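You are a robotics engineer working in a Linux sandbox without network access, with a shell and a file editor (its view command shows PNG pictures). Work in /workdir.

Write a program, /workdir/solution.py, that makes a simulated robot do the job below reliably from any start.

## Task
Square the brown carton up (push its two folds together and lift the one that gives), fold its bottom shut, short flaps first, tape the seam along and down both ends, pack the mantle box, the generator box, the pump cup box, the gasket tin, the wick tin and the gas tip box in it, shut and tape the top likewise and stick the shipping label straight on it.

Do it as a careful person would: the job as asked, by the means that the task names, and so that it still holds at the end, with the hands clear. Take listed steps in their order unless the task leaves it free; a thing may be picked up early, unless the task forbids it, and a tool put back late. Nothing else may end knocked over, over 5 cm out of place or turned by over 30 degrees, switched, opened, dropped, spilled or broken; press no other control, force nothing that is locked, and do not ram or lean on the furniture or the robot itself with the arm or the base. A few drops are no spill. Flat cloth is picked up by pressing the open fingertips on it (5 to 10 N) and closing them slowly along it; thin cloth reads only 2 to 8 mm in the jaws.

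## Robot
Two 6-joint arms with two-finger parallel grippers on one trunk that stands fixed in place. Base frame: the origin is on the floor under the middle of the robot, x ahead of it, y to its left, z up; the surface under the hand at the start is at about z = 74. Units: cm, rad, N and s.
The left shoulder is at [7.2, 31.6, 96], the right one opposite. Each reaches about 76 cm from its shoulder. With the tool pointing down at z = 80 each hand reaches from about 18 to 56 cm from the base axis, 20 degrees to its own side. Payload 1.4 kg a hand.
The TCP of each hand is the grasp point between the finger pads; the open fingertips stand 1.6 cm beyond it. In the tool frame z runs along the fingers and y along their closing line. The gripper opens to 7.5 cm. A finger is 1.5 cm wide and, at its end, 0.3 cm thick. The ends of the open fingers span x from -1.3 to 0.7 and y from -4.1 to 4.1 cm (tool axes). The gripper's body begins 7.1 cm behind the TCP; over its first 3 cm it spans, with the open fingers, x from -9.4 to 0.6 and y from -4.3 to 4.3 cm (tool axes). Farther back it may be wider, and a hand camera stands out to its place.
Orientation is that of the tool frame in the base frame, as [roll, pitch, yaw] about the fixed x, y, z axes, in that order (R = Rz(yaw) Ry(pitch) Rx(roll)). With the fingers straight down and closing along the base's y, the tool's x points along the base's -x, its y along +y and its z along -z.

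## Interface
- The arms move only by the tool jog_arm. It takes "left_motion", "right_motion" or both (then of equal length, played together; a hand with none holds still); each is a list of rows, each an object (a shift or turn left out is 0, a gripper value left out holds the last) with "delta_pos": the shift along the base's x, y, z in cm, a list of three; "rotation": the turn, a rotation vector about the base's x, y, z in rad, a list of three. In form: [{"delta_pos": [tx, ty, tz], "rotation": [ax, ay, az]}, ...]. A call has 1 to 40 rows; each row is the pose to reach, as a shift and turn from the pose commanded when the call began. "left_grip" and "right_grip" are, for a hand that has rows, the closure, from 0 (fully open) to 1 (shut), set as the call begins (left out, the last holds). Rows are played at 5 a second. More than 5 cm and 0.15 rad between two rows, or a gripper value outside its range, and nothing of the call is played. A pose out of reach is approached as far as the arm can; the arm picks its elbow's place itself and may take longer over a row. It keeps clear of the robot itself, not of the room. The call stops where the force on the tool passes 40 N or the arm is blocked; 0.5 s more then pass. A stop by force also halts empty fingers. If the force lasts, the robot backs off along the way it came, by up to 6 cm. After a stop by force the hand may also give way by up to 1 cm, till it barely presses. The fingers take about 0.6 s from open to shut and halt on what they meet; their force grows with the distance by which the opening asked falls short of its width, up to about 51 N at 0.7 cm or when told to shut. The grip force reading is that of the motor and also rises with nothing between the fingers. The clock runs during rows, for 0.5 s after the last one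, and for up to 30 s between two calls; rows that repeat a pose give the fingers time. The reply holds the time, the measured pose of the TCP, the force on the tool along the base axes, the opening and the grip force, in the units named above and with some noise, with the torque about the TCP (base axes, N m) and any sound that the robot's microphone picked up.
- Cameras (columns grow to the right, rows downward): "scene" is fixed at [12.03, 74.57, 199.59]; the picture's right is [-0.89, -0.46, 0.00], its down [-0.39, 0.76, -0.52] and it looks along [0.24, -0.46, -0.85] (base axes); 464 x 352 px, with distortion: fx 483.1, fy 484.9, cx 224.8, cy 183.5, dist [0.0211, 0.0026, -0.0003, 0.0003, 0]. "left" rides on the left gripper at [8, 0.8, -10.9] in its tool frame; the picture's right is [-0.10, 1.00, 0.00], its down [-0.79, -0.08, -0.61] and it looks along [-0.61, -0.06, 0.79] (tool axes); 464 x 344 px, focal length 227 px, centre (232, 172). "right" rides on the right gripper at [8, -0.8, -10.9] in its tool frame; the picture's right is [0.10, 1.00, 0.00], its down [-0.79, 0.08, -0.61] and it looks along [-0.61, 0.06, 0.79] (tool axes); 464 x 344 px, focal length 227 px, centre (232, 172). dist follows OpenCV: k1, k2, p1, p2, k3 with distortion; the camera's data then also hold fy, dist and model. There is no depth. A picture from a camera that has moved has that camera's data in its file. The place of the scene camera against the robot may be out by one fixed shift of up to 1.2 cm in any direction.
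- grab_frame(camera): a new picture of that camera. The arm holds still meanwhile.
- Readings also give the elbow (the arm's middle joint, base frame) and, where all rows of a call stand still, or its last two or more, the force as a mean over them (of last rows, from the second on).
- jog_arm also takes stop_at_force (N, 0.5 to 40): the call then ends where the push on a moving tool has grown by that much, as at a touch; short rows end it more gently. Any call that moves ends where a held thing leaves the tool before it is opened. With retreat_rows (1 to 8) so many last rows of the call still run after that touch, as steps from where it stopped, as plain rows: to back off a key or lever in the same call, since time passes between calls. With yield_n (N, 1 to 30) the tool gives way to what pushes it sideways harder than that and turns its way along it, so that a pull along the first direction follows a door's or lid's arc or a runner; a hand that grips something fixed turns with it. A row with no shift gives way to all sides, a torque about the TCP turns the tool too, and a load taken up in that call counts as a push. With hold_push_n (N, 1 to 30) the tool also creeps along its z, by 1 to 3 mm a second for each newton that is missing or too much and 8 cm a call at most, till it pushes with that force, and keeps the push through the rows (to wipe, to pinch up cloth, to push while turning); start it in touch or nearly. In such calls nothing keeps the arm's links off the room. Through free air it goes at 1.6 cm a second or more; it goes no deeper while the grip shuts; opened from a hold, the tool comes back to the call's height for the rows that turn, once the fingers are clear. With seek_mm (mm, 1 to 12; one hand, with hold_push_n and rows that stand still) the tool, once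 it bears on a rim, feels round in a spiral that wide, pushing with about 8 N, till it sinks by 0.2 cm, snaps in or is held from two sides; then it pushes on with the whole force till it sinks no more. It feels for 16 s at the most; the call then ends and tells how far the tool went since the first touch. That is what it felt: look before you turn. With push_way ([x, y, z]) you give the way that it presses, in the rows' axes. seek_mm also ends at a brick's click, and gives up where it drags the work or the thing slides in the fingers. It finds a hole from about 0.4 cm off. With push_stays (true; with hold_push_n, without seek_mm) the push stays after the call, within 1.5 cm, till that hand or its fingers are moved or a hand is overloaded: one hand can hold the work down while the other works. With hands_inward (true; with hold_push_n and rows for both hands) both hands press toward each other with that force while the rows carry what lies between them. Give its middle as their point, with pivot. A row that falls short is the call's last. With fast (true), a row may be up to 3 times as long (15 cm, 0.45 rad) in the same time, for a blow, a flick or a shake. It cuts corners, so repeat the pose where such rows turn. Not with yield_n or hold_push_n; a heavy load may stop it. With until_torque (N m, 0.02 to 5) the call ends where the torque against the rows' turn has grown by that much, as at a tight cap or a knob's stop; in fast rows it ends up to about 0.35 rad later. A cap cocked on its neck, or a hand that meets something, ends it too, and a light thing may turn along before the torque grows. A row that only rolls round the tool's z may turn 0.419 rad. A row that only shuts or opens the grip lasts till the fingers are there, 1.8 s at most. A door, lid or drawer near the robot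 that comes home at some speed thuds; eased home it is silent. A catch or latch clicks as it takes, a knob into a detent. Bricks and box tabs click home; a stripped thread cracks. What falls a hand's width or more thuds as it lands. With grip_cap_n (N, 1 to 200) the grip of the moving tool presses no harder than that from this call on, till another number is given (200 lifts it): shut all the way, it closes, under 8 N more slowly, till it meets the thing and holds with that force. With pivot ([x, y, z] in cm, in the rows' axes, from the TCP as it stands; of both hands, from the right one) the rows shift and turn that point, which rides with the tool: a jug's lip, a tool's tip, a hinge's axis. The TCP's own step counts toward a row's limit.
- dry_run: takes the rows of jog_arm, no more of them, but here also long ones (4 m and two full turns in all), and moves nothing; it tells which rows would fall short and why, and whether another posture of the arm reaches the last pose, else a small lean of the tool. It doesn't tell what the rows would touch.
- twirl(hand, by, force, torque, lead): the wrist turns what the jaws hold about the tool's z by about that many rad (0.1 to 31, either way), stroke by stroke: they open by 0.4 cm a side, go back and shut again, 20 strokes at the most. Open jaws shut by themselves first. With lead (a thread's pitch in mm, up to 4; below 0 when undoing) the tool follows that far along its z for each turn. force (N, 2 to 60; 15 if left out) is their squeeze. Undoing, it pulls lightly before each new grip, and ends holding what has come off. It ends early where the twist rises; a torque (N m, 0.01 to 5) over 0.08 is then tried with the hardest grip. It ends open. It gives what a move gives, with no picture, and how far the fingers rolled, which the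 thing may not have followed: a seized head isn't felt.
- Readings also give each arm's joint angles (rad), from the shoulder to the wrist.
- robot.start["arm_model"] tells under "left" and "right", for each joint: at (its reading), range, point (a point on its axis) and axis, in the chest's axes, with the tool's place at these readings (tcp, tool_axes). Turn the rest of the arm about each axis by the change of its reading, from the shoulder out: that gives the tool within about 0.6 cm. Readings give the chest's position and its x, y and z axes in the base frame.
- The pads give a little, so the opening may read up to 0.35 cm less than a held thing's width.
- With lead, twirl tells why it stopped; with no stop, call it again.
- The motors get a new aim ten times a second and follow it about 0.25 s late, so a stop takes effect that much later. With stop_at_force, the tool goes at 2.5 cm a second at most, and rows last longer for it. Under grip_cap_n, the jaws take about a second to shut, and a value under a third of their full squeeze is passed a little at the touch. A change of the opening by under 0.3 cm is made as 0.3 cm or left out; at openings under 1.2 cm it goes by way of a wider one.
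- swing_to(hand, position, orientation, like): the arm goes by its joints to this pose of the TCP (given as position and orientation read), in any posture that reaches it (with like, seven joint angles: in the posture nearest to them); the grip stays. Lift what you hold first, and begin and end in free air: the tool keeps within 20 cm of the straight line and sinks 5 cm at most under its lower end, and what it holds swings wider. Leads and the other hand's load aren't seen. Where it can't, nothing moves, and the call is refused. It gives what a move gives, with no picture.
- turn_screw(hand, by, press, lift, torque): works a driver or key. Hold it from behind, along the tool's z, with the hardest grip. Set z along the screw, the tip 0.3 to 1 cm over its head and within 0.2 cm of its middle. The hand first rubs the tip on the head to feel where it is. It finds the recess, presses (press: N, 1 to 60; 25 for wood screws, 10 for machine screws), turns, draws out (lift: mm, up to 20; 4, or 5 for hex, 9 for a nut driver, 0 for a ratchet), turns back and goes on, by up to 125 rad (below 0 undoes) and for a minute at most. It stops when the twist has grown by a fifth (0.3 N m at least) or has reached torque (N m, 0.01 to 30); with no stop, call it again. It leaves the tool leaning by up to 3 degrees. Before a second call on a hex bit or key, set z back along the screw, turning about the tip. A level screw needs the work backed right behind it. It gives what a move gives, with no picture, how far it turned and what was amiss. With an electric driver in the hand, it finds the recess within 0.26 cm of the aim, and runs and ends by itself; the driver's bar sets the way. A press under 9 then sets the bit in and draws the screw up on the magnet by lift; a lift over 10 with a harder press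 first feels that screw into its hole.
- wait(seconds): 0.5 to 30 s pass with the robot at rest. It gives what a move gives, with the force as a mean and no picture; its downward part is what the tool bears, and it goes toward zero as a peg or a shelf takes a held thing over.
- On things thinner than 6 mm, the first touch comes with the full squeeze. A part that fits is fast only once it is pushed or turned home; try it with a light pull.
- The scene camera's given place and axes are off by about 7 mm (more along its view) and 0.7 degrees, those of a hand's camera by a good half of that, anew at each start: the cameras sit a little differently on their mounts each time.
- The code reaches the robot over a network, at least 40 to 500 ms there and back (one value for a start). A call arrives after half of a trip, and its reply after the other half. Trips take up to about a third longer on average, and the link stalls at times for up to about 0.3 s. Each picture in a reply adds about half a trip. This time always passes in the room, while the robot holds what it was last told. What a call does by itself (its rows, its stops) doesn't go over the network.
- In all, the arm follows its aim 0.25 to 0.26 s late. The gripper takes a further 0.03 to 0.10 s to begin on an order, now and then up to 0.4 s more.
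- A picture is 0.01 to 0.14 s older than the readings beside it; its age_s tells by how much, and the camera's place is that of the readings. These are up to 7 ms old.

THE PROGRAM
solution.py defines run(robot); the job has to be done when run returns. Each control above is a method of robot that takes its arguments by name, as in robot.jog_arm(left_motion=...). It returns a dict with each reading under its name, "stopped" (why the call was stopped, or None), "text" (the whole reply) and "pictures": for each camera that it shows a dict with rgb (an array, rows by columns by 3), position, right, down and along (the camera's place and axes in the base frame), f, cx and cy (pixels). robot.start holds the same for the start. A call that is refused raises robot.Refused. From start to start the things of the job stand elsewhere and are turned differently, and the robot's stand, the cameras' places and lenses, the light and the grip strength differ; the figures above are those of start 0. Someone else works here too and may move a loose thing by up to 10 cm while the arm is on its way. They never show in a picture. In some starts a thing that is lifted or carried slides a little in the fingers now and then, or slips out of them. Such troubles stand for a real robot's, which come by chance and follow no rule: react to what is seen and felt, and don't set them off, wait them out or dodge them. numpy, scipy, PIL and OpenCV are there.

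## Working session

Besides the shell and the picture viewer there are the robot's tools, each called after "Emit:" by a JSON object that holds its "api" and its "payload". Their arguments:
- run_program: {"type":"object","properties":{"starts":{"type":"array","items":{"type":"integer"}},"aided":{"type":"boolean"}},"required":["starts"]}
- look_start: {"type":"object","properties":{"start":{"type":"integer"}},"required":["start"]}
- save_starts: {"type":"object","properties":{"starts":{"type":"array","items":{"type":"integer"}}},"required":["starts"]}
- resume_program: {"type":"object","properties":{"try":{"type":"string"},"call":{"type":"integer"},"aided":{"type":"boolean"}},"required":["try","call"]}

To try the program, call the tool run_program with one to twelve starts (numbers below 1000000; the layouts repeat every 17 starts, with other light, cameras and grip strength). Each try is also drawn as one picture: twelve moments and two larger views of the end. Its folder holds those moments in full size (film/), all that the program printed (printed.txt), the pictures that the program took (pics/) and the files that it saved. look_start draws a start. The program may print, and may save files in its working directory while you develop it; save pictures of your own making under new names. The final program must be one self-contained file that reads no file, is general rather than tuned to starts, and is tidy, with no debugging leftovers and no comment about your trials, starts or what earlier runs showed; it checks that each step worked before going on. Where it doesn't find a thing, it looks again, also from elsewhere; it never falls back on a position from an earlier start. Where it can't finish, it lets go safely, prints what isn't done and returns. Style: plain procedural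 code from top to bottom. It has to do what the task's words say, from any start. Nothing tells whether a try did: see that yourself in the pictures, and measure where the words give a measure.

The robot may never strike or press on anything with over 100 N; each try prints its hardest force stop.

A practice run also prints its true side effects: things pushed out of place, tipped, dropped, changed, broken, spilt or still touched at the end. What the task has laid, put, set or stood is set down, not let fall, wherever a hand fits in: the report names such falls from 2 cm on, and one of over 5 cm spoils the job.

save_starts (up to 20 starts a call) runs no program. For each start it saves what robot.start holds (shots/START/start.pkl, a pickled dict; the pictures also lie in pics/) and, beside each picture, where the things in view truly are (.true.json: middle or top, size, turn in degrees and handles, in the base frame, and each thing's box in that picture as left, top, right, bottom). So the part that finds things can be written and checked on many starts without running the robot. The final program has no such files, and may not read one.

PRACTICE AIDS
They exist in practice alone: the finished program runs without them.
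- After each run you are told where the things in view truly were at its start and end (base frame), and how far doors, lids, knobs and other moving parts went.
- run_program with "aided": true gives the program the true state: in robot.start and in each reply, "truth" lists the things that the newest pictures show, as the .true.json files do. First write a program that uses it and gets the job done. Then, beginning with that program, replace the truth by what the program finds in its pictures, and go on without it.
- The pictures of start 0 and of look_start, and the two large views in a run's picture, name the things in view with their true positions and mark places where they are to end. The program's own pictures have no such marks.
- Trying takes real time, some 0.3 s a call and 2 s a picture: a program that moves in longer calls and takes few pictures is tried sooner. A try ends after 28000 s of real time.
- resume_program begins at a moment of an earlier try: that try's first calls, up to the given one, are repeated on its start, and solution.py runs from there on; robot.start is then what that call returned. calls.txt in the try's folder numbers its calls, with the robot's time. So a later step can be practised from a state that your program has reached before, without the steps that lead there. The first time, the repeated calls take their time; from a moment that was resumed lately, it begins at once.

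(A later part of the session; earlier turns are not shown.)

```bash
cd /workdir; cat p/p6_job.py p/p7_fold.py
```

```text
# ---------------------------------------------------------------- looking round

SURVEY = np.array([[0.89, -0.22, 1.59, 1.32, 2.13, -0.49], [0.68, -0.19, 1.93, 1.4, 2.36, -1.0],
                   [1.0, -0.06, 2.47, 1.24, 2.45, -0.47], [0.62, 0.11, 2.37, -0.23, 2.34, -1.66],
                   [0.08, 0.66, 0.88, 1.41, 1.03, -0.98], [0.34, 0.55, 0.97, 1.18, 1.64, 0.56],
                   [0.08, 0.74, 0.95, 1.42, 0.82, 1.33], [-0.22, 0.34, 1.34, 1.13, 1.52, 1.49],
                   [0.08, 0.56, 1.49, 0.59, 0.85, 1.43], [0.06, -0.27, 2.52, 0.27, 1.02, 1.28],
                   [-0.53, -0.58, 2.1, 1.18, 0.96, 0.71], [-0.38, -0.31, 1.56, 1.35, 1.28, 0.3]])
known = {}                        # where things were seen last, or are expected: x, y, heading and more


def survey():
    """Look round with both hands, calibrate the arms on these views and find everything; if need be, again from elsewhere."""
    views = []
    for change in (0, 0.1, -0.1):
        for q in SURVEY:
            swing({hand: [forward(hand, q + change * vec(0.5, -0.5, 0, -0.5, 1, -2))[:2]] for hand in SIDE},
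                  jaws=dict.fromkeys(SIDE, OPEN), hold=3)
            views = views[-31:] + [look(hand) for hand in SIDE]
        try:
            calibrate(views)
            balance(views)
            return take_stock(views)
        except Trouble as trouble:
            last_trouble = trouble
    raise last_trouble


def take_stock(views):
    def note(name, found, least=0.25):
        if found[1] < least:
            raise Trouble('the %s is not to be seen' % name)
        known[name] = found[0]

    coloured = [name for name in ORDER if ORDER[name][0] in HUES]
    for name in coloured:
        note(name, find_item(name, views, GRID[..., 1] > 0), least_score(name))
    middle = np.median([known[name] for name in coloured], axis=0)
    note('order board', find_board(ORDER_BOARD, views, within(middle, 9), range(0, 180, 4)))
    for name in ORDER.keys() - coloured:
        note(name, find_item(name, views, inside(ORDER_BOARD, known['order board'])), least_score(name))
    note('gun', find_gun(views, GRID[..., 1] < 0))
    note('label', find_label(views, within(known['gun'][:2] - (14, 10), 16)))
    note('tool board', find_board(TOOL_BOARD, views, within(known['label'][:2] + (0.5, 8.5), 4), known['label'][2] + np.arange(-6, 7, 2)))
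    known['sheet'] = sheet_foot(views)
    known['table edge'] = known['tool board'][0] - 19.5
    note('flat carton', find_flat(views, room_map() > 0))


def room_map():
    """How far each cell between the boards is from them."""
    between_boards = (GRID[..., 1] > known['tool board'][1]) & (GRID[..., 1] < known['order board'][1])
    free = between_boards & ~inside(ORDER_BOARD, known['order board']) & ~inside(TOOL_BOARD, known['tool board'])
    return CELL * (cv2.distanceTransform(free.astype(np.uint8), cv2.DIST_L2, 5) - cv2.distanceTransform(1 - free.astype(np.uint8), cv2.DIST_L2, 5))


def free_place(outline, wish, room=1.5):
    """The place beside the wished one where an outline has so much room between the boards, or the most."""
    rim = np.vstack([np.linspace(a, b, 40) for a, b in zip(outline, np.roll(outline, 1, 0))]) @ turn(Z, wish[2]).T
    shifts = np.arange(-20, 20, 0.25)
    cells = (rim[:, :2] + wish[:2] + shifts[:, None, None] * Y[:2] - GRID[0, 0, :2]) / CELL
    rooms = sample(room_map(), cells[..., ::-1]).min(1)
    return wish + shifts[np.argmax(np.minimum(rooms, room) - 0.01 * np.abs(shifts))] * Y


def frame(place, z=0):
    """Middle, forward axis and left axis of something that lies level."""
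    return vec(place[0], place[1], z), direction(place[2]), direction(place[2] + 90)


# ---------------------------------------------------------------- squaring the carton

def see_flat():
    for offset in (vec(-14, 19, 33), vec(-20, 14, 38), vec(-8, 22, 30)):
        views = watch(frame(known['flat carton'], TABLE)[0], offset=offset)
        place, score = fit(placed(FLAT_CARTON), known['flat carton'], [1.5, 1.5, 4], views, 'tan')
        if score < 0.33:
            place, score = find_flat(views, room_map() > 0)
        if score > 0.33:
            known['flat carton'] = vec(place[0], place[1], wrapped(place[2]))
            return known['flat carton']
    raise Trouble('the flat carton is not to be seen')


def drag_flat(start, goal):
    """Press a finger of each hand on the flat carton and slide it, keeping off the boards."""
    mean = (start[2] + goal[2]) / 2
    apart = min(13, 10.3 / max(0.1, abs(sin(mean))))
    way = [start] + [free_place(FLAT, place) for place in np.linspace(start, goal, 7)[1:-1]] + [goal]

    def spot(hand, place):
        return frame(place, 75)[0] + turn(Z, place[2] - mean) @ vec(0, apart * SIDE[hand], 0)

    def press(place, up=0, force=0, drag=0):
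        def waypoint(hand):
            p, along = spot(hand, place) + up * Z, unit(spot(hand, goal) - spot(hand, start))
            return leaning(hand, p, tool(tilted(outward(hand, p), 10), -X), drag * along - force * Z)
        return waypoint

    swing({hand: [press(start, 5)(hand)] for hand in SIDE}, jaws=dict.fromkeys(SIDE, 0))
    both(press(start, 1.2), step=1)
    both(press(start), press(start, 0, 7), step=0.4)
    both(*[press(place, 0, 7, 3) for place in way], step=0.9, hold=2)
    both(press(goal), press(goal, 6), step=1.5)


def lay_out():
    """Bring the flat carton to where both hands can work on it. Large turns are made in steps, near the table's edge."""
    for _ in range(12):
        place = see_flat()
        if abs(place[2]) > 35:
            x = max(39, known['table edge'] + 11)
            goal = free_place(FLAT, vec(x, place[1], place[2] - (35 if abs(place[0] - x) < 3 else 10) * np.sign(place[2])))
        else:
            goal = free_place(FLAT, vec(min(51, known['sheet'] - 13.3), place[1], 0))
        if (np.abs(place - goal) < (1.5, 2, 5)).all():
            return
        drag_flat(place, goal)
        known['flat carton'] = goal
    raise Trouble('the flat carton does not slide into place')


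def on_flap(ahead, left, pitch):
    """Axes for jaws that take the flat carton's near flap by its faces."""
    return tool(tilted(ahead, 90 - pitch) * cos(12) + left * sin(12), -left)


def hook_flap():
    """Get a finger of the right hand under the upper layer's long flap while the left holds the carton, and grip it."""
    for _ in range(4):
        middle, ahead, left = frame(known['flat carton'], TABLE)
        R = on_flap(ahead, left, 33)

        def finger(along, up, force=ZERO, R=R, opening=OPEN):
            return tipped(middle - 6.5 * left + along * ahead + up * Z + (opening / 2 + 0.3) * R[:, 1] * np.sign(R[2, 1]), R, force)

        def pin(aside, up, force=0):
            return leaning('left', middle + (aside - 0.5) * left + 2.5 * ahead + up * Z, tool(0.45 * ahead - 0.9 * left - Z, -ahead), -force * Z)

        swing({'left': [pin(12, 10)], 'right': [finger(-13, 9)]}, jaws={'left': 0, 'right': OPEN})
        move({'left': [pin(0, 3)], 'right': [finger(-14, 2.5)]}, step=1.5)
        move({'left': [pin(0, 0.8), pin(0, 0.8, 12)], 'right': [finger(-14, 0.5), finger(-14, -0.9)]}, step=0.35, hold=1)
        floor = pose('right')[0][2] - finger(0, 0)[0][2]
        go('right', finger(-14, floor + 0.6), finger(-13, floor + 0.15), finger(-11, floor + 0.25), step=0.4)
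        edge = (pose('right')[0] - finger(0, 0)[0]) @ ahead
        go('right', finger(edge + 0.1, floor + 1.4, ahead + Z), finger(edge + 3, floor + 0.9, 4 * ahead + Z), step=0.4)
        depth = (pose('right')[0] - finger(0, 0)[0]) @ ahead
        go('right', finger(depth, floor + 0.7), step=0.4)
        go('left', pin(0, 0.8), pin(0, 4), pin(12, 10), step=2)
        go('right', finger(depth + 1.2, floor + 7.5, R=on_flap(ahead, left, 29), opening=0.4), jaws=0, step=1, hold=4)
        if 0.12 < width('right') < 0.45:
            return
        go('right', finger(depth, floor + 1.5), finger(-14.5, 1.5), finger(-14, 9), jaws=OPEN, step=0.8)
        lay_out()
    raise Trouble('the flap of the flat carton cannot be gripped')


def square_up():
    """Press the two folds toward each other and raise the upper layer, on past square because the card springs back."""
    _, ahead, left = frame(known['flat carton'])
    far = level(pose('right')[0]) + TABLE * Z + 24.7 * left + 23.5 * ahead            # where the left fold meets the table
    shift = far[1] - free_place(rectangle(25, 22), vec(far[0] - 12.5, min(far[1], 8) - 11, 0))[1] - 11

    def opened(angle, push=0, gap=0, up=0):
        pitch, bend = np.interp(angle, [15, 75], [24, 0]), np.interp(angle, [30, 75, 100, 130], [0, 12, 10, 13])
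        along, normal = np.array([ahead, Z]) @ turn(left, pitch).T
        fold = far - 12.9 * along - np.interp(angle, [30, 90], [0, shift]) * left + CARD * normal
        held = fold - (15 * cos(angle) + 9.5) * left - 12 * along + (15 * sin(angle) + 0.4 + 7 * sin(bend)) * normal
        stop = fold - 2 * along
        force = push * unit(held - stop + np.interp(angle, [0, 40], [4, 0]) * normal)
        R = tool(0.4 * ahead - np.interp(angle, [40, 100], [0.05, 0.8]) * left - Z, -ahead)
        tip = stop + (0.6 + gap) * left + R[:, 2] * min(stop[2] - 74.5, 3) / -R[2, 2]
        twist = turn(ahead, np.interp(angle, [2, 15, 40, 65], [0, 6, 6, 0]))
        return {'left': tipped(tip + up * Z, R, force),
                'right': (held, twist @ on_flap(ahead, left, pitch + bend), -force - np.interp(angle, [70, 100], [0, 7]) * Z)}.get

    swing({'left': [opened(2, gap=3.5, up=7)('left')], 'right': [opened(2)('right')]})
    go('left', opened(2, gap=3)('left'), step=1.5)
    go('left', opened(2)('left'), step=0.6)
    both(opened(2, 6), step=0.6)
    both(*[opened(angle, push) for angle, push in ((15, 7), (30, 8), (50, 8), (65, 7), (80, 6), (100, 4))], step=0.7, hold=2)
    both(opened(100, gap=5, up=4), opened(110, gap=12, up=10), opened(128, gap=17, up=18), step=1, hold=2)
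    go('right', opened(110)('right'), opened(90)('right')[:2], step=1.2)
    if width('right') < 0.12:
        raise Trouble('the carton slipped from the fingers')


def stand_up():
    """Hang the squared carton from its flap, turn it lengthwise and set it down bottom up."""
    def held(pitch, yaw):
        return turn(Z, -yaw) @ turn(Y, pitch) @ on_flap(X, Y, 0)

    known['carton'], known['rim'] = np.r_[folding_place(), 0, 0, 0, 0, -5], BOTTOM_UP
    middle, ahead, left = frame(known['carton'], 99.2)
    p, end, R = aim['right'][0], middle + ahead - 8.4 * left, held(96, 90 - known['carton'][2])
    go('right', (p + 7 * Z, held(25, 0)), (vec(39, p[1], 106), held(60, 0)), (vec(35, p[1] - 3, 105), held(76, 35)),
       (vec(38, end[1], 105), R), (end + 3 * Z, lean('right', end + 3 * Z, R, 0.04)), step=1.5, angle=0.07)
    go('right', (end, R), step=0.5, hold=2)
    grip('right', 3)
    go('right', (end + vec(-3, 0, 6), turn(Y, -10) @ R))
    see_carton((2, 2, 4, 10, 4, 4, 4, 6))


# ---------------------------------------------------------------- folding the flaps

FAR, NEAR, LEFT, RIGHT = range(4)
BOTTOM_UP, UPRIGHT = 91.65, 84.3          # height of the upper creases


def see_carton(spread=(1.5, 1.5, 5, 1.5, 3, 3, 3, 3), hands=SIDE):
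    """Look where the standing carton is and how its flaps stand."""
    model, views = open_carton(known['rim']), []
    for offset in (vec(-15, 24, 26), vec(-22, 20, 32), vec(-6, 27, 28)):
        views += watch(frame(known['carton'], known['rim'])[0], hands, offset)
        place, score = fit(model, known['carton'], spread, views, 'tan', 24)
        if score < 0.2:
            starts = [known['carton'] + np.r_[x, y, np.zeros(6)] for x in (-7, 0, 7) for y in (-7, 0, 7)]
            rough = best_fit(model, starts, np.maximum(spread, (3, 3, 10, 0, 0, 0, 0, 0)), views, 'tan', 20)[0]
            place, score = best_fit(model, [place, rough], spread, views, 'tan', 24)
        if score > 0.165:
            known['carton'] = place
            return views
    raise Trouble('the carton is not to be seen')


def see_flap(side, expected):
    """Look how far a flap that was just worked on stands folded."""
    def evidence(angle):
        corners, faces = open_carton(known['rim'])(np.where(np.arange(8) == 4 + side, angle, known['carton']))
        face = faces[4 + side]
        spots = spots_along(corners, list(zip(face[1:], face[2:] + face[:1])), 48)
        return support(corners[None], faces, spots, views, 'tan', 2)[0] + 0.06 * (angle > expected - 12)

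    before, known['carton'][4 + side] = known['carton'][4 + side], expected
    views = see_carton()
    known['carton'][4 + side] = max(np.arange(before, min(expected + 32, 96), 3), key=evidence)


def folding_place():
    """Near where the carton will be taped, with its near wall on the table."""
    ahead = max(0, known['table edge'] - 30)
    return free_place(rectangle(25, 17), vec(41.5 + ahead, -6 + ahead, 6), 1)


def off_place(place, tolerance):
    """Whether the carton stands too far from a place."""
    return (np.abs(known['carton'][:3] - place) > tolerance).any()


def hinge(side, place=None):
    """The middle of a flap's crease, and the outward normal of the wall under it."""
    place = known['carton'] if place is None else place
    middle, ahead, left = frame(place, known['rim'])
    across, sign = direction(place[2] + 90 + place[3]), 1 if side in (FAR, LEFT) else -1
    if side in (FAR, NEAR):
        return middle + sign * (HALF_LENGTH + CARD / 2) * ahead - CARD * Z, sign * cross(across, Z)
    return middle + sign * (HALF_WIDTH + CARD / 2) * across, sign * left


def on_arc(side, angle, radius, off=0):
    """A point on a flap that is folded by the angle, or so far off its outer face."""
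    crease, out = hinge(side)
    return crease + radius * (Z * cos(angle) - out * sin(angle)) + off * (out * cos(angle) + Z * sin(angle))


def lead(sides, places):
    """Take the carton by upright flaps, one for each hand, and lead it through the places."""
    def edge(hand, place, up=0):
        crease, out = hinge(sides[hand], place)
        along = cross(out, Z) * (1 if sides[hand] == LEFT else -1)
        back = 3 if sides[hand] == NEAR else 0
        p = crease + (6.4 + up) * Z - (back + 0.5 * up) * along
        options = [(p, tool(tilted(along, pitch), -along)) for pitch in range(20 + 3 * back, 56, 3)]
        return max(options, key=lambda option: min(margin(hand, *option), 0.08))

    start = known['carton']
    swing({hand: [edge(hand, start, 6) if hand in sides else parked(hand)] for hand in SIDE}, jaws=dict.fromkeys(sides, 5))
    move({hand: [edge(hand, start)] for hand in sides}, step=0.8)
    move({hand: [edge(hand, start)] for hand in sides}, jaws=dict.fromkeys(sides, 0), hold=4, grip_cap_n=200)
    if all(width(hand) > 0.12 for hand in sides):
        move({hand: [edge(hand, place, 0.3) for place in places] for hand in sides}, step=0.7, angle=0.04, hold=2)
        known['carton'] = np.r_[places[-1], start[4:]]
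    move({hand: [edge(hand, known['carton'])] for hand in sides}, jaws=dict.fromkeys(sides, 3), hold=3)
    move({hand: [edge(hand, known['carton'], 6)] for hand in sides})
    see_carton((1.2, 1.2, 4, 2 * len(sides) - 1, 4, 4, 5, 5))


def carry_to(place):
    lead({'left': LEFT} if known['carton'][1] + place[1] > -4 else {'right': RIGHT}, [np.r_[place, known['carton'][3]]])


def true_up():
    """Work the walls to and fro till they stay square."""
    for _ in range(4):
        if abs(known['carton'][3]) < 4:
            return
        past = -13 * np.sign(known['carton'][3])
        lead({'left': NEAR, 'right': RIGHT}, [np.r_[folding_place(), shear] for shear in (past, 0)])
    raise Trouble('the carton does not stay square')


def brace(hand, side, gap=0, up=0, force=0, place=None):
    """Fingertips against a wall, just under its crease."""
    crease, out = hinge(side, place)
    own = direction(heading(out) + 90) * np.sign(direction(heading(out) + 90)[1]) * SIDE[hand]
    if side == FAR:
        R, normal = tool(out - 0.28 * own - Z, -out), unit(out + Z)
        return leaning(hand, crease - 1.5 * own + 2.1 * R[:, 2] + (0.8 + gap) * normal + up * Z, R, -0.8 * force * normal)
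    if side == NEAR:
        R, p = tool(-1.1 * out - 0.2 * own - Z, own), crease + (0.4 + gap) * out + (up - 1) * Z
    else:
        R, p = tool(-(1.5 if known['rim'] == BOTTOM_UP else 1.2) * out + 0.05 * up * X - Z, -Z), crease + (0.4 + gap) * out + (up - 1.8) * Z
    return leaning(hand, p + 0.4 * up * SIDE[hand] * Y, R, -force * out)


def slide_to(place):
    """Clamp the long walls and slide the carton."""
    def clamp(where, gap=0, up=0, force=0):
        return lambda hand: brace(hand, LEFT if hand == 'left' else RIGHT, gap, up, force, where)

    start, goal = known['carton'], np.r_[place, known['carton'][3:]]
    swing({hand: [clamp(start, 2.5, 11)(hand)] for hand in SIDE}, jaws=dict.fromkeys(SIDE, 6))
    both(clamp(start, 2.5), step=2)
    both(clamp(start), clamp(start, 0, 0, 4), clamp(goal, 0, 0, 4), clamp(goal), step=0.5, angle=0.03, hold=2)
    both(clamp(goal, 2.5), clamp(goal, 2.5, 11))
    known['carton'] = goal
    see_carton()


def fold_far_flap():
    """The left hand bears on the flap's edge and then on its face, while the right backs the near wall."""
    _, ahead, left = frame(known['carton'])

    def pull(angle):
        return np.interp(angle, [30, 50, 70, 90], [0, 2.4, 1.6, 0])

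    def finger(angle, up=0, share=1):
        z = unit(np.interp(angle, [0, 40, 90], [0.95, 0.9, 0.35]) * ahead - 0.45 * left - Z)
        R, force = tool(z, left), -share * (np.interp(angle, [0, 10, 30, 60, 90, 110], [7, 8, 6, 4.5, 5.5, 7]) * Z + pull(angle) * ahead)
        if angle <= 40:
            return on_arc(FAR, angle, FLAP) + z + 0.4 * R[:, 1] * np.sign(R[2, 1]) + up * Z, R, force
        return leaning('left', on_arc(FAR, angle, np.interp(angle, [80, 120], [5.7, 5]), 0.4) + up * Z, R, force)

    swing({'right': [brace('right', NEAR, 3, 11)], 'left': [finger(0, 5, 0)]}, jaws=dict.fromkeys(SIDE, 0))
    move({'right': [brace('right', NEAR, 2.5), brace('right', NEAR)], 'left': [finger(0, 4, 0), finger(0, 3, 0)]}, step=1.3)
    angles = range(0, 121, 10)
    move({'left': [finger(0, 0, 0)] + [finger(angle) for angle in angles],
          'right': [brace('right', NEAR, force=0.8 * pull(angle)) for angle in (0, *angles)]}, step=0.6, hold=2)
    move({'left': [finger(100, 0, 0.4), finger(90, 0, 0), finger(80, 4, 0), finger(60, 9, 0)],
          'right': [brace('right', NEAR, gap, up) for gap, up in ((1, 0), (2, 0), (4, 5), (4, 11))]}, step=1.5)


def fold_flap(side):
    """One hand pushes the flap over while the other backs the opposite wall."""
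    long = side != NEAR
    hand, other = ('left', 'right') if side == LEFT else ('right', 'left')
    crease, out = hinge(side)
    if long:                       # a level finger keeps its hold on the flap, so that the carton cannot tip
        way, camera = direction(-76 * SIDE[hand]), 0.6 * X - Z
        strokes = [(-0.5, 5, 82, 1, 0), (0.8, 5, 82, 7.5, 3.5), (2.5, 4.9, 80, 7, 4), (4, 4.3, 68, 4.5, 4.5), (4.9, 2.6, 52, 1.5, 5.5),
                   (5.2, -0.4, 36, 0, 6.5)]
    else:
        way, camera = unit(0.4 * Y - out), out
        strokes = [(-0.5, 6.2, 57, 1, 0), (0.8, 6.2, 57, 5.5, 0.3), (2.8, 5.5, 54, 5, 1.3), (4.3, 4.4, 50, 3.4, 2.6), (5, 2.6, 45, 1.1, 4.1),
                   (5.2, 0.4, 38, 0, 4.9)]

    def finger(inward, up, pitch, push=0, press=0):
        return leaning(hand, crease - inward * out + up * Z, tool(tilted(way, pitch), camera), -push * out - press * Z)

    def backing(gap, up=0, push=0):
        return brace(other, side ^ 1, gap, up, 0.9 * push)

    swing({hand: [finger(-4, 11, 55)], other: [backing(2.5, 11)]}, jaws={hand: 0, other: 6 if long else 0})
    move({hand: [finger(-3, *strokes[0][1:3])], other: [backing(2.5)]}, step=2)
    move({hand: [finger(*stroke) for stroke in strokes],
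          other: [backing(gap, 0, stroke[3]) for stroke, gap in zip(strokes, (0, 0, 0, 0, 1, 2))]}, step=0.6, angle=0.05, hold=2)
    move({hand: [finger(5, 2, 40), finger(2.5, 5.5, 45), finger(-1, 11, 45)], other: [backing(2.5, up) for up in (0, 2, 11)]}, step=1.5)


def crease_flap(side):
    """Pinch a folded short flap against its own wall, so that it springs back no higher than level."""
    crease, out = hinge(side)
    left = frame(known['carton'])[2]

    def jaws(depth, inward, force=0):
        p, R, _ = leaning('right', crease - 3.6 * left - depth * Z, tool(-Z - 0.06 * left, -left))
        slant = max(depth, 0) * (R[:, 2] @ out) / -R[2, 2]
        return p + (0.7 * slant - inward) * out, R, -force * Z

    swing({'right': [jaws(-11, 1.3)], 'left': [parked('left')]}, jaws={'right': 5.2})
    go('right', jaws(-5, 1.3))
    for depth, inward, opening in ((-1.2, 1.3, 5.2), (-1.2, 1.1, 6.4), (2.4, 1.1, 6.4), (2.4, 1.1, 4.4), (4.9, 1.2, 4.4), (4.9, 0.8, 2)):
        go('right', jaws(depth, inward, 2.5), jaws=opening, step=0.6, hold=2)
    for depth, opening in ((4.6, 4.6), (3.4, 5.6), (1.8, 6.6), (-2, OPEN)):
        go('right', aim['right'][:2], jaws(depth, 1.3), jaws=opening, step=0.4)
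    go('right', jaws(-11, 1.3))


def fold_flaps():
    """Short flaps first. Each step is chosen from how the flaps are seen to stand."""
    for _ in range(24):
        angles = known['carton'][4:]
        untouched = max(angles[LEFT], angles[RIGHT]) < 20
        creased = min(angles[FAR], angles[NEAR]) >= 74
        wanted = taping_place() - (1.1, 0, 0.5) if creased else folding_place()      # the long flaps push it on a little
        if untouched and off_place(wanted, (1.2, 1.5, 3) if creased else (3, 3, 9)):
            carry_to(wanted)
            continue
        for side, least, expected, work in ((FAR, 40, 70, lambda _: fold_far_flap()), (NEAR, 35, 50, fold_flap),
                                            (NEAR, 74 * untouched, 88, crease_flap), (FAR, 74 * untouched, 88, crease_flap),
                                            (LEFT, 38, 50, fold_flap), (RIGHT, 38, 50, fold_flap)):
            if angles[side] < least:
                work(side)
                see_flap(side, expected)
                break
        else:
            return
        if side == LEFT and known['carton'][4 + LEFT] < 20:                         # it has jammed on a short flap
            crease_flap(FAR)
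            see_carton()
            crease_flap(NEAR)
            see_carton()
    raise Trouble('the flaps do not fold')
```

```bash
cd /workdir; cat p/p9_pack.py p/pa_label.py; cat v/extra_base.py | cut -c1-220; cat pic.py
```

```text
# ---------------------------------------------------------------- turning the carton over and packing it

# Per item: where the hand lets go in the carton (along, to the left, height, pitch) and how far beyond the item's middle it grips.
# The ends stay low, because the short flaps swing down into the carton when they are creased.
SLOTS = {'mantle box': (-0.4, 2.4, 78.1, 0, 1.7), 'generator box': (-0.4, -3, 78.1, 0, 2.4), 'pump cup box': (-0.5, -2.9, 80, 0, 0.5),
         'gasket tin': (4.7, 3.2, 77.8, 24, 0), 'wick tin': (-0.5, 2.6, 80.6, 0, 0), 'gas tip box': (4.1, -3.3, 77.8, 24, 0)}
FRAGILE = {'mantle box'}
HAND_CORNERS = np.array([[9, 0, -10.9], [-9.4, 4.3, -7.1], [-9.4, -4.3, -7.1], [0.6, 4.3, -7.1], [0.6, -4.3, -7.1], [-4.4, 0, -14]])


def packing_place():
    """Where the left hand can stand upright inside the carton."""
    y = free_place(rectangle(25, 17), vec(42, 4, 0), 2)[1]
    return free_place(rectangle(25, 17), vec(max(42 + 0.5 * (y - 4), known['table edge'] + 6.5), y, 0), 2)


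def tip_over():
    """Clamp the long walls near their near end, lift that end and lead it on till the carton stands on its far end."""
    middle, ahead, _ = frame(known['carton'])
    start, y = middle - 6.5 * ahead, free_place(rectangle(20, 17), vec(47, 0, 0))[1]

    def clamp(x, z, spin, part, gap=0, force=0):
        def waypoint(hand):
            out = direction((1 - part) * known['carton'][2] + 90 * SIDE[hand])
            toe = 0.24 + (1 - part) * (-0.19 if hand == 'left' else 0.06)
            R = tool(toe * X - SIDE[hand] * Y - 0.165 * Z, turn(Y, 70 + spin) @ X)
            return tipped(vec(x, start[1] + part * (y - start[1]), z) + (7.95 + gap) * out, R, -force * out)
        return waypoint

    swing({hand: [clamp(start[0] + 3, 97, 0, 0, 5)(hand)] for hand in SIDE}, jaws=dict.fromkeys(SIDE, 0), grip_cap_n=200)
    both(clamp(start[0], 88.8, 0, 0, 2), step=2)
    both(clamp(start[0], 88.8, 0, 0), clamp(start[0], 88.8, 0, 0, 0, 5), step=0.6, hold=2)
    way = ((start[0] + 1.5, 93, 20, 0.2), (38.5, 97.7, 55, 0.7), (43, 97, 80, 1), (48, 95.2, 88, 1), (52.8, 91.6, 90, 1))
    both(*[clamp(*place, 0, 5) for place in way], step=0.7, angle=0.05, hold=2)
    both(clamp(*way[-1]), clamp(*way[-1], 3), clamp(48, 99, 70, 1, 7), step=1)
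    known['on end'] = vec(50.6, y, 0)


def see_on_end():
    """Whether the carton is seen to stand on its end."""
    corners, faces = open_carton(UPRIGHT)(np.zeros(8))
    model = placed(((corners - 79.2 * Z) @ turn(Y, -90).T + 85.3 * Z, faces + [[4, 5, 6, 7]]))
    views = []
    for offset in (vec(-22, 22, 22), vec(-24, 14, 28)):
        views += watch(frame(known['on end'], 88)[0] - 4 * X, SIDE, offset)
        place, score = best_fit(model, [known['on end'] + x * X for x in (-3, 0, 3)], [2, 1.5, 5], views, 'tan', 20)
        if score > 0.16:
            known['on end'] = place
            return True
    return False


def take_top_flap():
    """Grip the left top flap of the carton that stands on its end. Tells whether that worked."""
    middle, ahead, left = frame(known['on end'], 85.4)
    p, R = middle - 10.4 * ahead + 7.7 * left, tool(tilted(ahead, 82), -Z)
    before, above = (p - 4.8 * ahead + 0.7 * Z, R), (p - 5.5 * ahead + 9 * Z + left, turn(left, 18) @ R)
    swing({'left': [above], 'right': [parked('right')]}, jaws={'left': 4.2})
    go('left', before, (p, R), step=1, hold=2)
    grip('left', 0, hold=5)
    if width('left') > 0.12:
        return True
    go('left', before, above, jaws=4.2, step=1)
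    return False


def set_upright():
    """Let the carton swing under the hand that holds its top flap, and set it down."""
    def held(p, pitch):
        return p, tool(tilted(X, pitch), -X - Z)

    known['carton'], known['rim'] = np.r_[packing_place(), np.zeros(5)], UPRIGHT
    (p, R, _), end = aim['left'], frame(known['carton'], 89.7)[0] + 7.7 * Y
    go('left', (p + 3 * Z, R), held(vec(39, (p[1] + end[1]) / 2, 92), 55), held(vec(40.5, end[1] - 1, 94), 25),
       (end + 2.5 * Z, lean('left', *held(end + 2.5 * Z, 0), 0.04)), step=1, angle=0.05)
    go('left', (end - 0.4 * Z, lean('left', *held(end, -3), 0.04)), step=0.5, hold=2)
    grip('left', 3)
    go('left', held(end + 7 * Z, 15))
    see_carton((2, 2, 5, 1, 4, 4, 4, 5))


def turn_over():
    for _ in range(3):
        tip_over()
        if see_on_end():
            break
        see_carton((3, 3, 8, 0.5, 0.1, 0.1, 0.1, 0.1))
    else:
        raise Trouble('the carton does not tip onto its end')
    if not any((attempt == 0 or see_on_end()) and take_top_flap() for attempt in range(3)):
        raise Trouble('the top flap cannot be gripped')
    set_upright()


def clear_of_carton(p, R):
    middle, ahead, left = frame(known['carton'])
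    local = np.abs((p + HAND_CORNERS @ R.T - middle) @ np.array([ahead, left, Z]).T)
    return (local > (HALF_LENGTH + 2, HALF_WIDTH + 2.2, UPRIGHT + FLAP + 2)).any(1).all()


def grasp(name):
    """How to take an item: the pose, and the width that comes between the jaws."""
    _, length, breadth, _ = ORDER[name]
    wished, beyond = SLOTS[name][3:]
    turns = range(0, 360, 15 if 'tin' in name else 90 if length < 5.5 else 180)
    options = [(abs(pitch - wished) * (0.3 + length / 9) + 1.5 * abs(side) + 1.2 * abs(skew) + 9 * (quarter % 180 > 0) * (length > breadth),
                quarter, pitch, side, skew)
               for quarter in turns for pitch in range(-12, 49, 4) for side in range(-18, 19, 6) for skew in (0, -8, 8)]
    for _, quarter, pitch, side, skew in sorted(options):
        along, across = direction(known[name][2] + quarter + skew), breadth if quarter % 180 == 0 else length
        R = turn(along, side) @ tool(tilted(along, pitch), -along)
        p = frame(known[name], BOARD + 1 + abs(sin(side)) * across / 3)[0] + beyond * along - 1.6 * R[2, 2] * Z + 0.3 * R[:, 0]
        if all(margin('left', q, R) > 0.07 and clear_of_carton(q, R) for q in (p, p - 4 * R[:, 2])):
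            return p, R, across
    raise Trouble('the %s is out of reach' % name)


def over(p, R, height):
    """A reachable pose of the left hand that lies so far back from p."""
    p = p - height * unit(R[:, 2] - Z) - 0.3 * max(0, height - 4) * outward('left', p) * (np.linalg.norm(level(p - shoulder('left'))) > 42)
    return p, lean('left', p, R, 0.07)


def see_item(name):
    """Look for an item all over the left half of the table."""
    views = []
    for target in (known[name], known['order board'], packing_place() + 16 * Y):
        views += watch(frame(target, BOARD)[0], ['left'], vec(-12, -3, 30))
        place, score = find_item(name, views, within(known[name], 14 + 16 * (len(views) - 1)) & ~inside(rectangle(25, 18), known['carton']))
        if score > least_score(name):
            known[name] = place
            return
    raise Trouble('the %s is not to be seen' % name)


def take_item(name):
    """Pick an item up; gives the pose that the hand took it at."""
    for _ in range(5):
        p, R, across = grasp(name)
        swing({'left': [over(p, R, 17), over(p, R, 11)], 'right': [parked('right')] * 2}, jaws={'left': OPEN}, hold=3)
        place, score = fit_item(name, [look('left')], known[name])
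        if score < least_score(name):
            see_item(name)
            continue
        moved, known[name] = np.linalg.norm(place[:2] - known[name][:2]), place
        if moved > 1.5:
            continue
        p, R, across = grasp(name)
        swing({'left': [over(p, R, 10), over(p, R, 4)]}, jaws={'left': min(OPEN, across + 2.6)}, grip_cap_n=200)
        go('left', (p, R), step=0.8, hold=2)
        grip('left', 0, hold=8, grip_cap_n=14 if name in FRAGILE else 28)
        if min(abs(width('left') - size) for size in ORDER[name][1:]) < 0.7 and go('left', over(p, R, 4), over(p, R, 12), step=1.5):
            return p, R
        go('left', aim['left'], over(p, R, 11), jaws=OPEN, grip_cap_n=200, step=1)
    raise Trouble('the %s cannot be picked up' % name)


def dangles(name, p, R):
    """Whether a long item, taken at a pose, is seen to have swung down about the grip."""
    colour, length, breadth, height = ORDER[name]
    if length < 6:
        return False
    corners, faces = placed(prism(rectangle(length, breadth), BOARD, BOARD + height))(known[name][:3])
    corners = (corners - p) @ R
    corners -= corners.mean(0) * Y
    view = dict(look('left'), camera=mounted('left'))
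    swung = best_fit(lambda x: (corners @ turn(Y, x[0]).T + x[1:], faces), [(angle, 0, 0, 0) for angle in (0, -35, -70)],
                     [12, 0.3, 0.15, 0.35], [view], colour)[0][0]
    return abs(swung) > 30


def put_back(name, p, R):
    """Stand a dangling item's low end where it lay, and lay the item down about that end."""
    reach = ORDER[name][1] / 2 + SLOTS[name][4]
    along = -unit(level(R[:, 0]))
    arc = [p + reach * ((cos(angle) - 1) * along + sin(angle) * Z) for angle in range(60, -1, -15)]
    arc = [(point, lean('left', point, R, 0.07)) for point in [arc[0] + 5 * Z] + arc]
    go('left', *by_joints('left', aim['left'], beside_carton(), over(p, R, 17), arc[0]), step=2.2, angle=0.1)
    go('left', *arc, step=0.6, hold=2)
    grip('left', OPEN, grip_cap_n=200)
    go('left', over(p, R, 11))


def in_carton(along, aside, height, pitch):
    """A pose of the left hand in or over the carton, pitched further where reaching there takes that.

    A pitched hand also leans sideways, which lets its fingers come nearer to the wall.
    """
    middle, ahead, left = frame(known['carton'])
    p = middle + along * ahead + aside * left + height * Z
    options = [(p, turn(ahead, 0.08 * pitch * aside) @ tool(tilted(ahead, angle), -ahead)) for angle in range(pitch, 45)]
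    return max(options, key=lambda option: min(margin('left', *option), 0.06))


def beside_carton():
    return in_carton(-2, 17, 101, 0)


def stow(name, taken_at, R):
    """Lower the held item through the middle of the opening, where the hand fits, and let go of it in its slot.

    Tells whether it is in the carton. An item that hangs askew lands on its far edge and falls back, so it is let go farther on.
    """
    along, aside, height, pitch, _ = SLOTS[name]
    slant, entry = np.clip(math.degrees(math.asin(-R[2, 0])) - pitch, -10, 35), 0.2 + 0.163 * pitch
    along, height = along + 0.05 * slant, height + 0.02 * abs(slant) * (height > 79)
    beyond = max(along, entry + 1.1) if pitch else along          # the far row comes down clear of the near one
    places = [(entry, aside / 2, z) for z in (100.5, 97, 94, 90, 87, 84)] + [(entry, aside, 83.3), ((entry + beyond) / 2, aside, 81.5)]
    for _ in range(3):
        way = [in_carton(*place, pitch) for place in places]
        if go('left', *by_joints('left', aim['left'], beside_carton()), way[0], step=2.2, angle=0.1, hold=1):
            if dangles(name, taken_at, R):
                put_back(name, taken_at, R)
                return False
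            go('left', *way[1:], *[in_carton(end, aside, height, pitch) for end in (beyond, along)], step=0.8, angle=0.05, hold=2)
        p, (middle, ahead, left) = aim['left'][0], frame(known['carton'])
        over_opening = abs((p - middle) @ ahead) < 8 and abs((p - middle) @ left) < 5
        let_go = width('left') < 1.5 or over_opening and p[2] < height + 3
        if let_go:
            grip('left', min(OPEN, width('left') + 1), grip_cap_n=200)
        if over_opening:
            go('left', *[waypoint for waypoint in way[:0:-1] if waypoint[0][2] > p[2]], way[0], step=1.3, angle=0.07)
        see_carton((1, 1, 3, 0.5, 3, 3, 3, 3), SIDE if let_go else ['right'])
        if let_go:
            return over_opening
        swing({'right': [parked('right')]})
    raise Trouble('the %s does not go into the carton' % name)


def pack():
    for name in ORDER:
        if not any(stow(name, *take_item(name)) for _ in range(4)):
            raise Trouble('the %s keeps slipping from the fingers' % name)




# ---------------------------------------------------------------- the label

LABEL_ASIDE = 3.4                 # the label lies on the left flap, from the seam to the edge


def on_label(middle, ahead, pitch, length=0, angle=0, back=0, up=0):
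    """The right hand pinching the near end of a label, of which a length is lifted by an angle."""
    p = middle + (-4 - back + length * (1 - cos(angle))) * ahead + (up + length * sin(angle)) * Z
    return tipped(p, tool(tilted(ahead, 90 - pitch), cross(Z, ahead)))


def see_label():
    views = []
    for offset in (vec(-14, -5, 22), vec(-10, -12, 26), vec(-18, -9, 26)):
        views += watch(frame(known['label'], FEEDER_TOP)[0], ['right'], offset)
        place, score = find_label(views, within(known['label'], 13))
        if score > 0.4:
            known['label'] = place
            return
    raise Trouble('the label is not to be seen')


def take_label():
    """Peel the label off upward; pulling it back would drag the feeder along."""
    for _ in range(4):
        see_label()
        middle, ahead, _ = frame(known['label'], FEEDER_TOP)
        swing({'right': [on_label(middle, ahead, 45, back=6, up=10)], 'left': [parked('left')]}, jaws={'right': 3.4}, hold=3, grip_cap_n=200)
        place, score = find_label([look('right')], within(known['label'], 13))
        if score < 0.3 or np.linalg.norm(place[:2] - known['label'][:2]) > 1.2:
            continue
        if not swing({'right': [on_label(middle, ahead, 30, back=4.5, up=0.6)]}, hold=2):
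            continue
        settle('right')
        go('right', on_label(middle, ahead, 26), step=0.6, hold=2)
        grip('right', 0, hold=5)
        go('right', *[on_label(middle, ahead, angle + 8, length, angle) for length, angle in ((2, 25), (3, 35), (4.5, 45), (6.5, 50), (11, 50))],
           step=0.4, hold=2)
        go('right', on_label(middle, ahead, 35, up=15), step=1, hold=2)
        if find_label([look('right')], within(known['label'], 13))[1] < 0.3:
            return
    raise Trouble('the label does not come off its feeder')


def stick_label():
    """Roll the label down from its far end, hold it with the left hand, draw the fingers out and press it on all over."""
    middle, ahead, left = top_frame()
    middle = middle + LABEL_ASIDE * left
    go('right', *by_joints('right', aim['right'], on_label(middle, ahead, 30, 9.7, 36, up=7)), on_label(middle, ahead, 25, 9.7, 36, up=1.5), step=2, hold=2)
    settle('right')
    go('right', *[on_label(middle, ahead, 22, *lift) for lift in ((9.7, 34), (7, 28), (4.5, 22), (2.5, 15))], step=0.5, hold=2)
    swing({'left': [dab(6, 12, 8), dab(5, LABEL_ASIDE, 2)]}, jaws={'left': 0})
    go('left', dab(5, LABEL_ASIDE, 0), dab(5, LABEL_ASIDE, 0, 5), step=0.5, hold=2)
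    go('right', on_label(middle, ahead, 22, up=1), jaws=1.5, hold=3)
    go('right', on_label(middle, ahead, 22, back=5, up=1), step=0.5)
    go('right', on_label(middle - 12 * left, ahead, 40, back=6, up=12))
    for along in (3, 1, -1, -3, -4.8):
        go('left', dab(along + 2, LABEL_ASIDE, 1), dab(along, LABEL_ASIDE, 1), dab(along, LABEL_ASIDE, 0), dab(along, LABEL_ASIDE, 0, 5), step=0.6, hold=1)
    go('left', dab(-4.8, LABEL_ASIDE, 0), dab(-3, 8, 10), step=1.5)


def check_label():
    views = see_carton()
    middle, _, left = top_frame()
    middle = middle + LABEL_ASIDE * left
    place, score = fit(placed(prism(LABEL, middle[2], middle[2])), np.r_[middle[:2], known['carton'][2]], [1.2, 1.2, 6], views, 'white')
    if score < 0.3 or abs(place[2] - known['carton'][2]) > 8:
        raise Trouble('the label does not lie straight on the carton')
def wrap(name, after, before=None):
    g = globals(); f = g[name]
    def w(*a, **k):
        if before: before(*a, **k)
        r = f(*a, **k); after(r, *a, **k); return r
    w.__name__ = name; g[name] = w
    for i, s in enumerate(STEPS):
        if s is f: STEPS[i] = w
def true_carton(T=None):
    T = DEV['truth'] if T is None else T; up = known.get('rim', 92) < 88; end = 'top' if up else 'bottom'
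    now = lambda n: T.get('brown carton ' + n, {}).get('now', np.nan)
    t = now('left wall'); t = 180 - now('back wall') if np.isnan(t) else t; sh = (t - 90) * (-1 if up else 1)
    fl = [now('%s %s flap' % (k, end)) for k in (('right', 'left') if up else ('left', 'right')) + ('front', 'back')]
    if 'brown carton' not in T: return np.r_[np.nan, np.nan, np.nan, sh, fl], np.nan
    o = T['brown carton']; yaw = wrapped(o['yaw'], 180); c = np.array(o['centre']) - 7.67 * direction(yaw + 90 + np.nan_to_num(sh))
    return np.r_[c[:2], yaw, sh, fl], c[2]
SC = [0]
for n in ('fit', 'best_fit'): wrap(n, lambda r, *a, **k: SC.__setitem__(0, r[1]))
def _flat(r):
    o = DEV['truth'].get('brown carton inside'); log('flat', fm(r), '%.2f' % SC[0], 'true', o and fm(np.r_[(o['top'] + turn(Z, o['yaw']) @ vec(7.5, 4.45, 0))[:2], o['yaw'] + 90]))
wrap('see_flat', _flat)
def _carton(r, *a, **k):
    if LOG[-1].startswith('%d carton' % DEV['n']): LOG.pop()
    r = known['carton']; DEV['keep'](); t, z = true_carton(); log('carton', fm(r[:2]), fm(r[2:], 0), '%.2f' % SC[0], 'true', fm(t[:2]), fm(t[2:], 0), 'z%.1f' % z)
wrap('see_carton', _carton); wrap('see_flap', _carton)
def PEEK(tag=''):
    peek(tag)
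def peek(tag=''):
    link['robot'].grab_frame(camera='scene'); t, z = true_carton(); log('peek', tag, fm(t[:2]), fm(t[2:], 0), 'z%.1f' % z, 'w%.2f' % width('right'))
for n in ('fold_far_flap', 'fold_flap', 'crease_flap', 'lead', 'slide_to'): wrap(n, lambda r, *a: None, lambda *a, n=n: log('>', n, a[0] if a else ''))
def true_gun(T=None):
    from scipy.optimize import least_squares
    o = (T or DEV['truth']).get('red tape gun')
    if not o: return None
    c = np.array(o['centre']); v = np.array(o['handles'][0]) - c
    if o['tilt'] < 8: G = turn(Z, o['yaw'])
    else:
        f0 = turn(-Y, -10.6) @ -unit(v); f0 = unit(f0 - (f0 @ direction(100)) * direction(100)); s0 = -direction(100); G0 = np.array([f0, cross(s0, f0), s0]).T
        def res(r):
            G = rotation(r) @ G0
            return np.r_[(G @ vec(-9.3, -1.78, 0) - v) / 0.04, (G[:, 0] @ direction(o['yaw'] + 90)) / (0.005 * np.linalg.norm(G[:2, 0]) + 1e-4), (G[2, 2] - cos(o['tilt'])) / 0.005]
        G = rotation(least_squares(res, ZERO).x) @ G0
    return c + 14.16 * G[:, 0] - 4.85 * G[:, 1], G[:, 0], G[:, 1]
def gunpeek(tag=''):
    if DEV['fake']: return
    link['robot'].grab_frame(camera='scene'); link['robot'].grab_frame(camera='right'); g = true_gun(); t, z = true_carton(); p, R = pose('right'); o, a = GUN_GRIP; r = p + R @ (-o @ a)
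    m, A, L = top_frame(); M = np.array([A, L, Z]); lam = lambda n: np.degrees(np.arcsin(n @ A))
    log('gun', tag, 'est', fm(M @ (r - m)), '%.0f' % lam(R @ a[0]), 'true', g and fm(M @ (g[0] - m)) + ' %.0f side %.0f skew %.0f/%.0f' % (lam(g[1]), np.degrees(np.arcsin(g[1] @ L)), wrapped(heading(cross(g[2], g[1])) - 
wrap('roll', lambda r, p: gunpeek(fm(p[-1][:3]) + ' '.join(r)) if p in (FAR_WALL, FAR_EDGE, SEAM) else log('heard', *heard))
def items(tag=''):
    T = DEV['truth']; t, z = true_carton()
    if np.isnan(t[0]): t = known['carton']
    m, A, L = frame(t); M = np.array([A, L, Z])
    log('items', tag, *['%s%s%.0f' % (n[:3], fm(M @ (T[n]['centre'] - m)), T[n]['tilt']) for n in ORDER if n in T and abs((T[n]['centre'] - m) @ L) < 9])
wrap('fit_item', lambda r, n, *a: DEV['stage'] == 'pack' and log('item', n[:4], fm(r[0]), '%.2f' % r[1], n in DEV['truth'] and fm(np.r_[DEV['truth'][n]['centre'], DEV['truth'][n]['yaw']])))
wrap('take_item', lambda r, n: log('w%.2f p%.0f' % (width('left'), -57 * r[1][2, 0])))
wrap('best_fit', lambda r, m, st, *a: len(st[0]) == 4 and st[0][1] == 0 and log('inhand', fm(r[0]), '%.2f' % r[1], *['t%.0f' % o['tilt'] for n, o in DEV['truth'].items() if n in ORDER and o['centre'][2] > 85]))
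wrap('handle_breadth', lambda r: log('breadth %.1f %.1f' % (r, 16 * math.log(r / known.get('handle', r)))))
wrap('draw_to', lambda r, *a: None, lambda *a: log('> draw'))
wrap('tape_contrasts', lambda r: log('tape', fm(100 * r, 0)))
wrap('find_label', lambda r, *a: log('label seen', fm(r[0]), '%.2f' % r[1]))
wrap('hold_flaps', lambda r: log('held %.2f' % (pose('left')[0] - aim['left'][0])[2]))
wrap('check_label', lambda r: log('label score %.2f' % SC[0]))
wrap('pack', lambda r: items())
wrap('see_on_end', lambda r: log('on end', fm(known['on end']), '%.2f' % SC[0], *[fm(o['centre']) + '%.0f/%.0f' % (o['yaw'], o['tilt']) for n, o in DEV['truth'].items() if n == 'brown carton']))
wrap('see_gun', lambda r: log('gun at', fm(known['gun']), '%.2f' % SC[0], true_gun() and fm(true_gun()[0])))

def labelpeek(tag=''):
    link['robot'].grab_frame(camera='scene'); link['robot'].grab_frame(camera='right'); o = DEV['truth'].get('shipping label'); t, z = true_carton(); m, A, L = frame(t)
    log('label', tag, o and (o['centre'], o['yaw'], o['tilt'], o['foot_top_z']), o and fm([(o['centre'] - m) @ A, (o['centre'] - m) @ L, wrapped(o['yaw'] + 90 - t[2], 180)]))
wrap('take_label', lambda r: labelpeek('up')); wrap('stick_label', lambda r: labelpeek('end'))
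"""pic.py RUN out cols scale n1 n2 ... : montage of recorded looks"""
import sys,pickle,cv2,numpy as np
L={l['n']:l for l in pickle.load(open('runs/'+sys.argv[1]+'/dev.pkl','rb'))['looks']}
if len(sys.argv)==2: print(*['%d%s'%(n,l['hand'][0]) for n,l in L.items() if n>60]); sys.exit()
ims=[]
for n in sys.argv[5:]:
    im=cv2.imdecode(L[int(n)]['png'],1)[:344,:,::-1].copy(); sc=float(sys.argv[4]); im=cv2.resize(im,None,fx=sc,fy=sc,interpolation=cv2.INTER_CUBIC if sc>1 else cv2.INTER_AREA)
    cv2.putText(im,n,(3,14),0,.5,(0,255,255),1); ims.append(im)
c=int(sys.argv[3]); ims+=[ims[0]*0]*(-len(ims)%c)
cv2.imwrite(sys.argv[2],np.vstack([np.hstack(ims[i:i+c]) for i in range(0,len(ims),c)]))
```

```bash
cd /workdir; ls runs/142_start17 runs/142_start17/film; for s in 17 18 19 20 21 22 23 24 25 26; do python3 pic.py 142_start$s | awk '{print $(NF-3),$(NF-2),$(NF-1),$NF}'; done; cat off.py; cat dev.py | cut -c1-200
```

```text
runs/142_start17:
calls.txt
dev.pkl
film
film.png
log.txt
pics
printed.txt
solution.py
states.pkl

runs/142_start17/film:
00_0s.png
01_23s.png
02_49s.png
03_89s.png
04_110s.png
05_145s.png
06_174s.png
07_226s.png
08_268s.png
09_320s.png
10_396s.png
11_423s.png
173r 175r 177l 178s
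164r 166r 168l 169s
173r 175r 177l 178s
173r 175r 177l 178s
173r 175r 177l 178s
173r 175r 177l 178s
173r 175r 177l 178s
205r 207r 209l 210s
173r 175r 177l 178s
172r 174r 176l 177s
"""offline access to a run"""
import glob,pickle,cv2,numpy as np,json,os
np.set_printoptions(precision=2,suppress=True,linewidth=170)
def source(): return ''.join(open(f).read() for f in sorted(glob.glob('/workdir/p/p*.py')))
def folder(s): return glob.glob('/workdir/runs/11[234]_start%d'%s)[0]
KEYS=('joint_error','base_error','mount_error','white')
def restore(g,run,stage='survey',keys=KEYS+('known',)):
    st=pickle.load(open(run+'/states.pkl','rb'))[stage]
    for a in keys: g[a].update(st[a])
def looks(g,run,stage=None):
    L=[l for l in pickle.load(open(run+'/dev.pkl','rb'))['looks'] if stage in (None,l['stage'])]
    V=[dict(g['make_view'](l['hand'],dict(l['cam'],rgb=cv2.imdecode(l['png'],1)),l['w']>7),n=l['n'],truth=l['truth'],stage=l['stage']) for l in L if l['hand']!='scene']
    return V,{k:o for l in L for k,o in l['truth'].items()}
def surveyed(g,s,again=False):
    """views of survey s under the present calibration code (cached)"""
    f='/workdir/v/cal_%d.pkl'%s
    if again or not os.path.exists(f):
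        for h in g['SIDE']:
            g['joint_error'][h]=np.zeros(6); g['mount_error'][h]=np.zeros(6); g['base_error'][h]=np.zeros(3); g['white'][h]=np.zeros(2); g['command'][h]=(np.zeros(3),np.eye(3))
        V,T=looks(g,folder(s)); keep=g['pose']; g['pose']=lambda h:(); g['calibrate'](V); g['pose']=keep; g['balance'](V)
        pickle.dump({k:g[k] for k in KEYS},open(f,'wb'))
    for k,v in pickle.load(open(f,'rb')).items(): g[k].update(v)
    return looks(g,folder(s))
def fm(v,d=1): return '['+' '.join('%.*f'%(d,x) for x in np.ravel(v))+']'


# ================= development harness =================
import pickle, base64, traceback, time
np.set_printoptions(precision=2, suppress=True, linewidth=170)
DEV = {'n': 0, 'log': [], 'looks': [], 'truth': {}, 'fake': False, 'stage': ''}
STATE = ['joint_error', 'base_error', 'mount_error', 'white', 'command', 'aim', 'lag', 'bias', 'load', 'borne', 'known']
def fm(v, d=1): return '[' + ' '.join('%.*f' % (d, x) for x in np.ravel(v)) + ']'
class Proxy:
    def __init__(s, robot): s.r = robot; s.start = robot.start; s.Refused = getattr(robot, 'Refused', Exception)
    def jog_arm(s, **a):
        r = s.r.jog_arm(**a); DEV['n'] += 1
        now = dict(command, **{h: (command[h][0] + a[h + '_motion'][-1]['delta_pos'], rotation(a[h + '_motion'][-1]['rotation']) @ command[h][1]) for h in SIDE if h + '_motion' in a})
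        DEV['log'].append((DEV['n'], DEV['stage'], {k: v for k, v in r.items() if k not in ('pictures', 'arm_model', 'truth')}, now, dict(aim), [h for h in SIDE if h + '_motion' in a], dict(load), dic
        x = ' | '.join(l[:150] for l in r['text'].split('\n') if l and not l.startswith(('clock', 'left_', 'right_', 'chest', 'stopped')) and 'joints allow' not in l and 'heard: rip' not in l and 'sto
        if r['stopped'] or x: log('!', (r['stopped'] or '')[:110], x)
        return r
    def swing_to(s, **a):
        DEV['n'] += 1; log('! realign'); return s.r.swing_to(**a)
    def wait(s, **a):
        DEV['n'] += 1; return s.r.wait(**a)
    def grab_frame(s, camera):
        r = s.r.grab_frame(camera=camera); DEV['n'] += 1
        T = {o['name']: o for o in r.get('truth') or []}
        if DEV.get('tn') != DEV['n'] - 1: DEV['truth'] = {}
        DEV['tn'] = DEV['n']; DEV['truth'].update(T)
        if not DEV['fake']:
            DEV['looks'].append(dict(n=DEV['n'], stage=DEV['stage'], hand=camera, png=cv2.imencode('.png', r['pictures'][camera]['rgb'])[1], cam={k: v for k, v in r['pictures'][camera].items() if k !=
                                     w=width(camera) if camera in SIDE else 0))
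        return r
LOG = []
def log(*a): LOG.append('%d ' % DEV['n'] + ' '.join(map(str, a)))
STEPS = [f for _, fs in JOB for f in fs]
exec(EXTRA)
def run(robot):
    link.update(robot=Proxy(robot), reply=robot.start)
    for hand in SIDE: restart(hand)
    steps = [s if callable(s) else s[1] for s in STEPS]; names = []
    for f in steps: names.append(f.__name__ + ('2' if f.__name__ in names else ''))
    k = 0; states = {}; g = globals()
    if BLOB:
        st = pickle.loads(base64.b64decode(BLOB)); k = names.index(st['stage']) + 1; DEV['n'] = st['n']
        for a in STATE: g[a].update(st[a])
        if DEV['fake']: link['reply'] = dict(link['reply'], **st['reply'])
    def keep(key, name): states[key] = pickle.loads(pickle.dumps(dict({a: g[a] for a in STATE}, stage=name, n=DEV['n'], reply={k: v for k, v in link['reply'].items() if k not in ('pictures', 'arm_mode
    DEV['keep'] = lambda: keep(str(DEV['n']), names[names.index(DEV['stage']) - 1])
    try:
        for f, name in list(zip(steps, names))[k:]:
            DEV['stage'] = name; log('--', name); f(); keep(name, name)
            if name == STOP: break
        print('DONE', DEV['n'], link['reply']['clock']); log('DONE')
    except Exception as e:
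        log('FAILED', repr(e)[:100]); print('FAILED', DEV['stage'], DEV['n'], repr(e)[:200], ' < '.join('%s:%d' % (f.name, f.lineno) for f in traceback.extract_tb(e.__traceback__)[:0:-1][:5]))
    if not DEV['fake'] and not STOP:
        DEV['stage'] = 'end'
        for hand in SIDE:
            try: let_go(hand)
            except Exception as e: print('let_go', repr(e))
    if not DEV['fake']:
        open('log.txt', 'w').write('\n'.join(LOG) + '\n'); pickle.dump(states, open('states.pkl', 'wb')); pickle.dump({k: DEV[k] for k in ('log', 'looks')}, open('dev.pkl', 'wb'))
```

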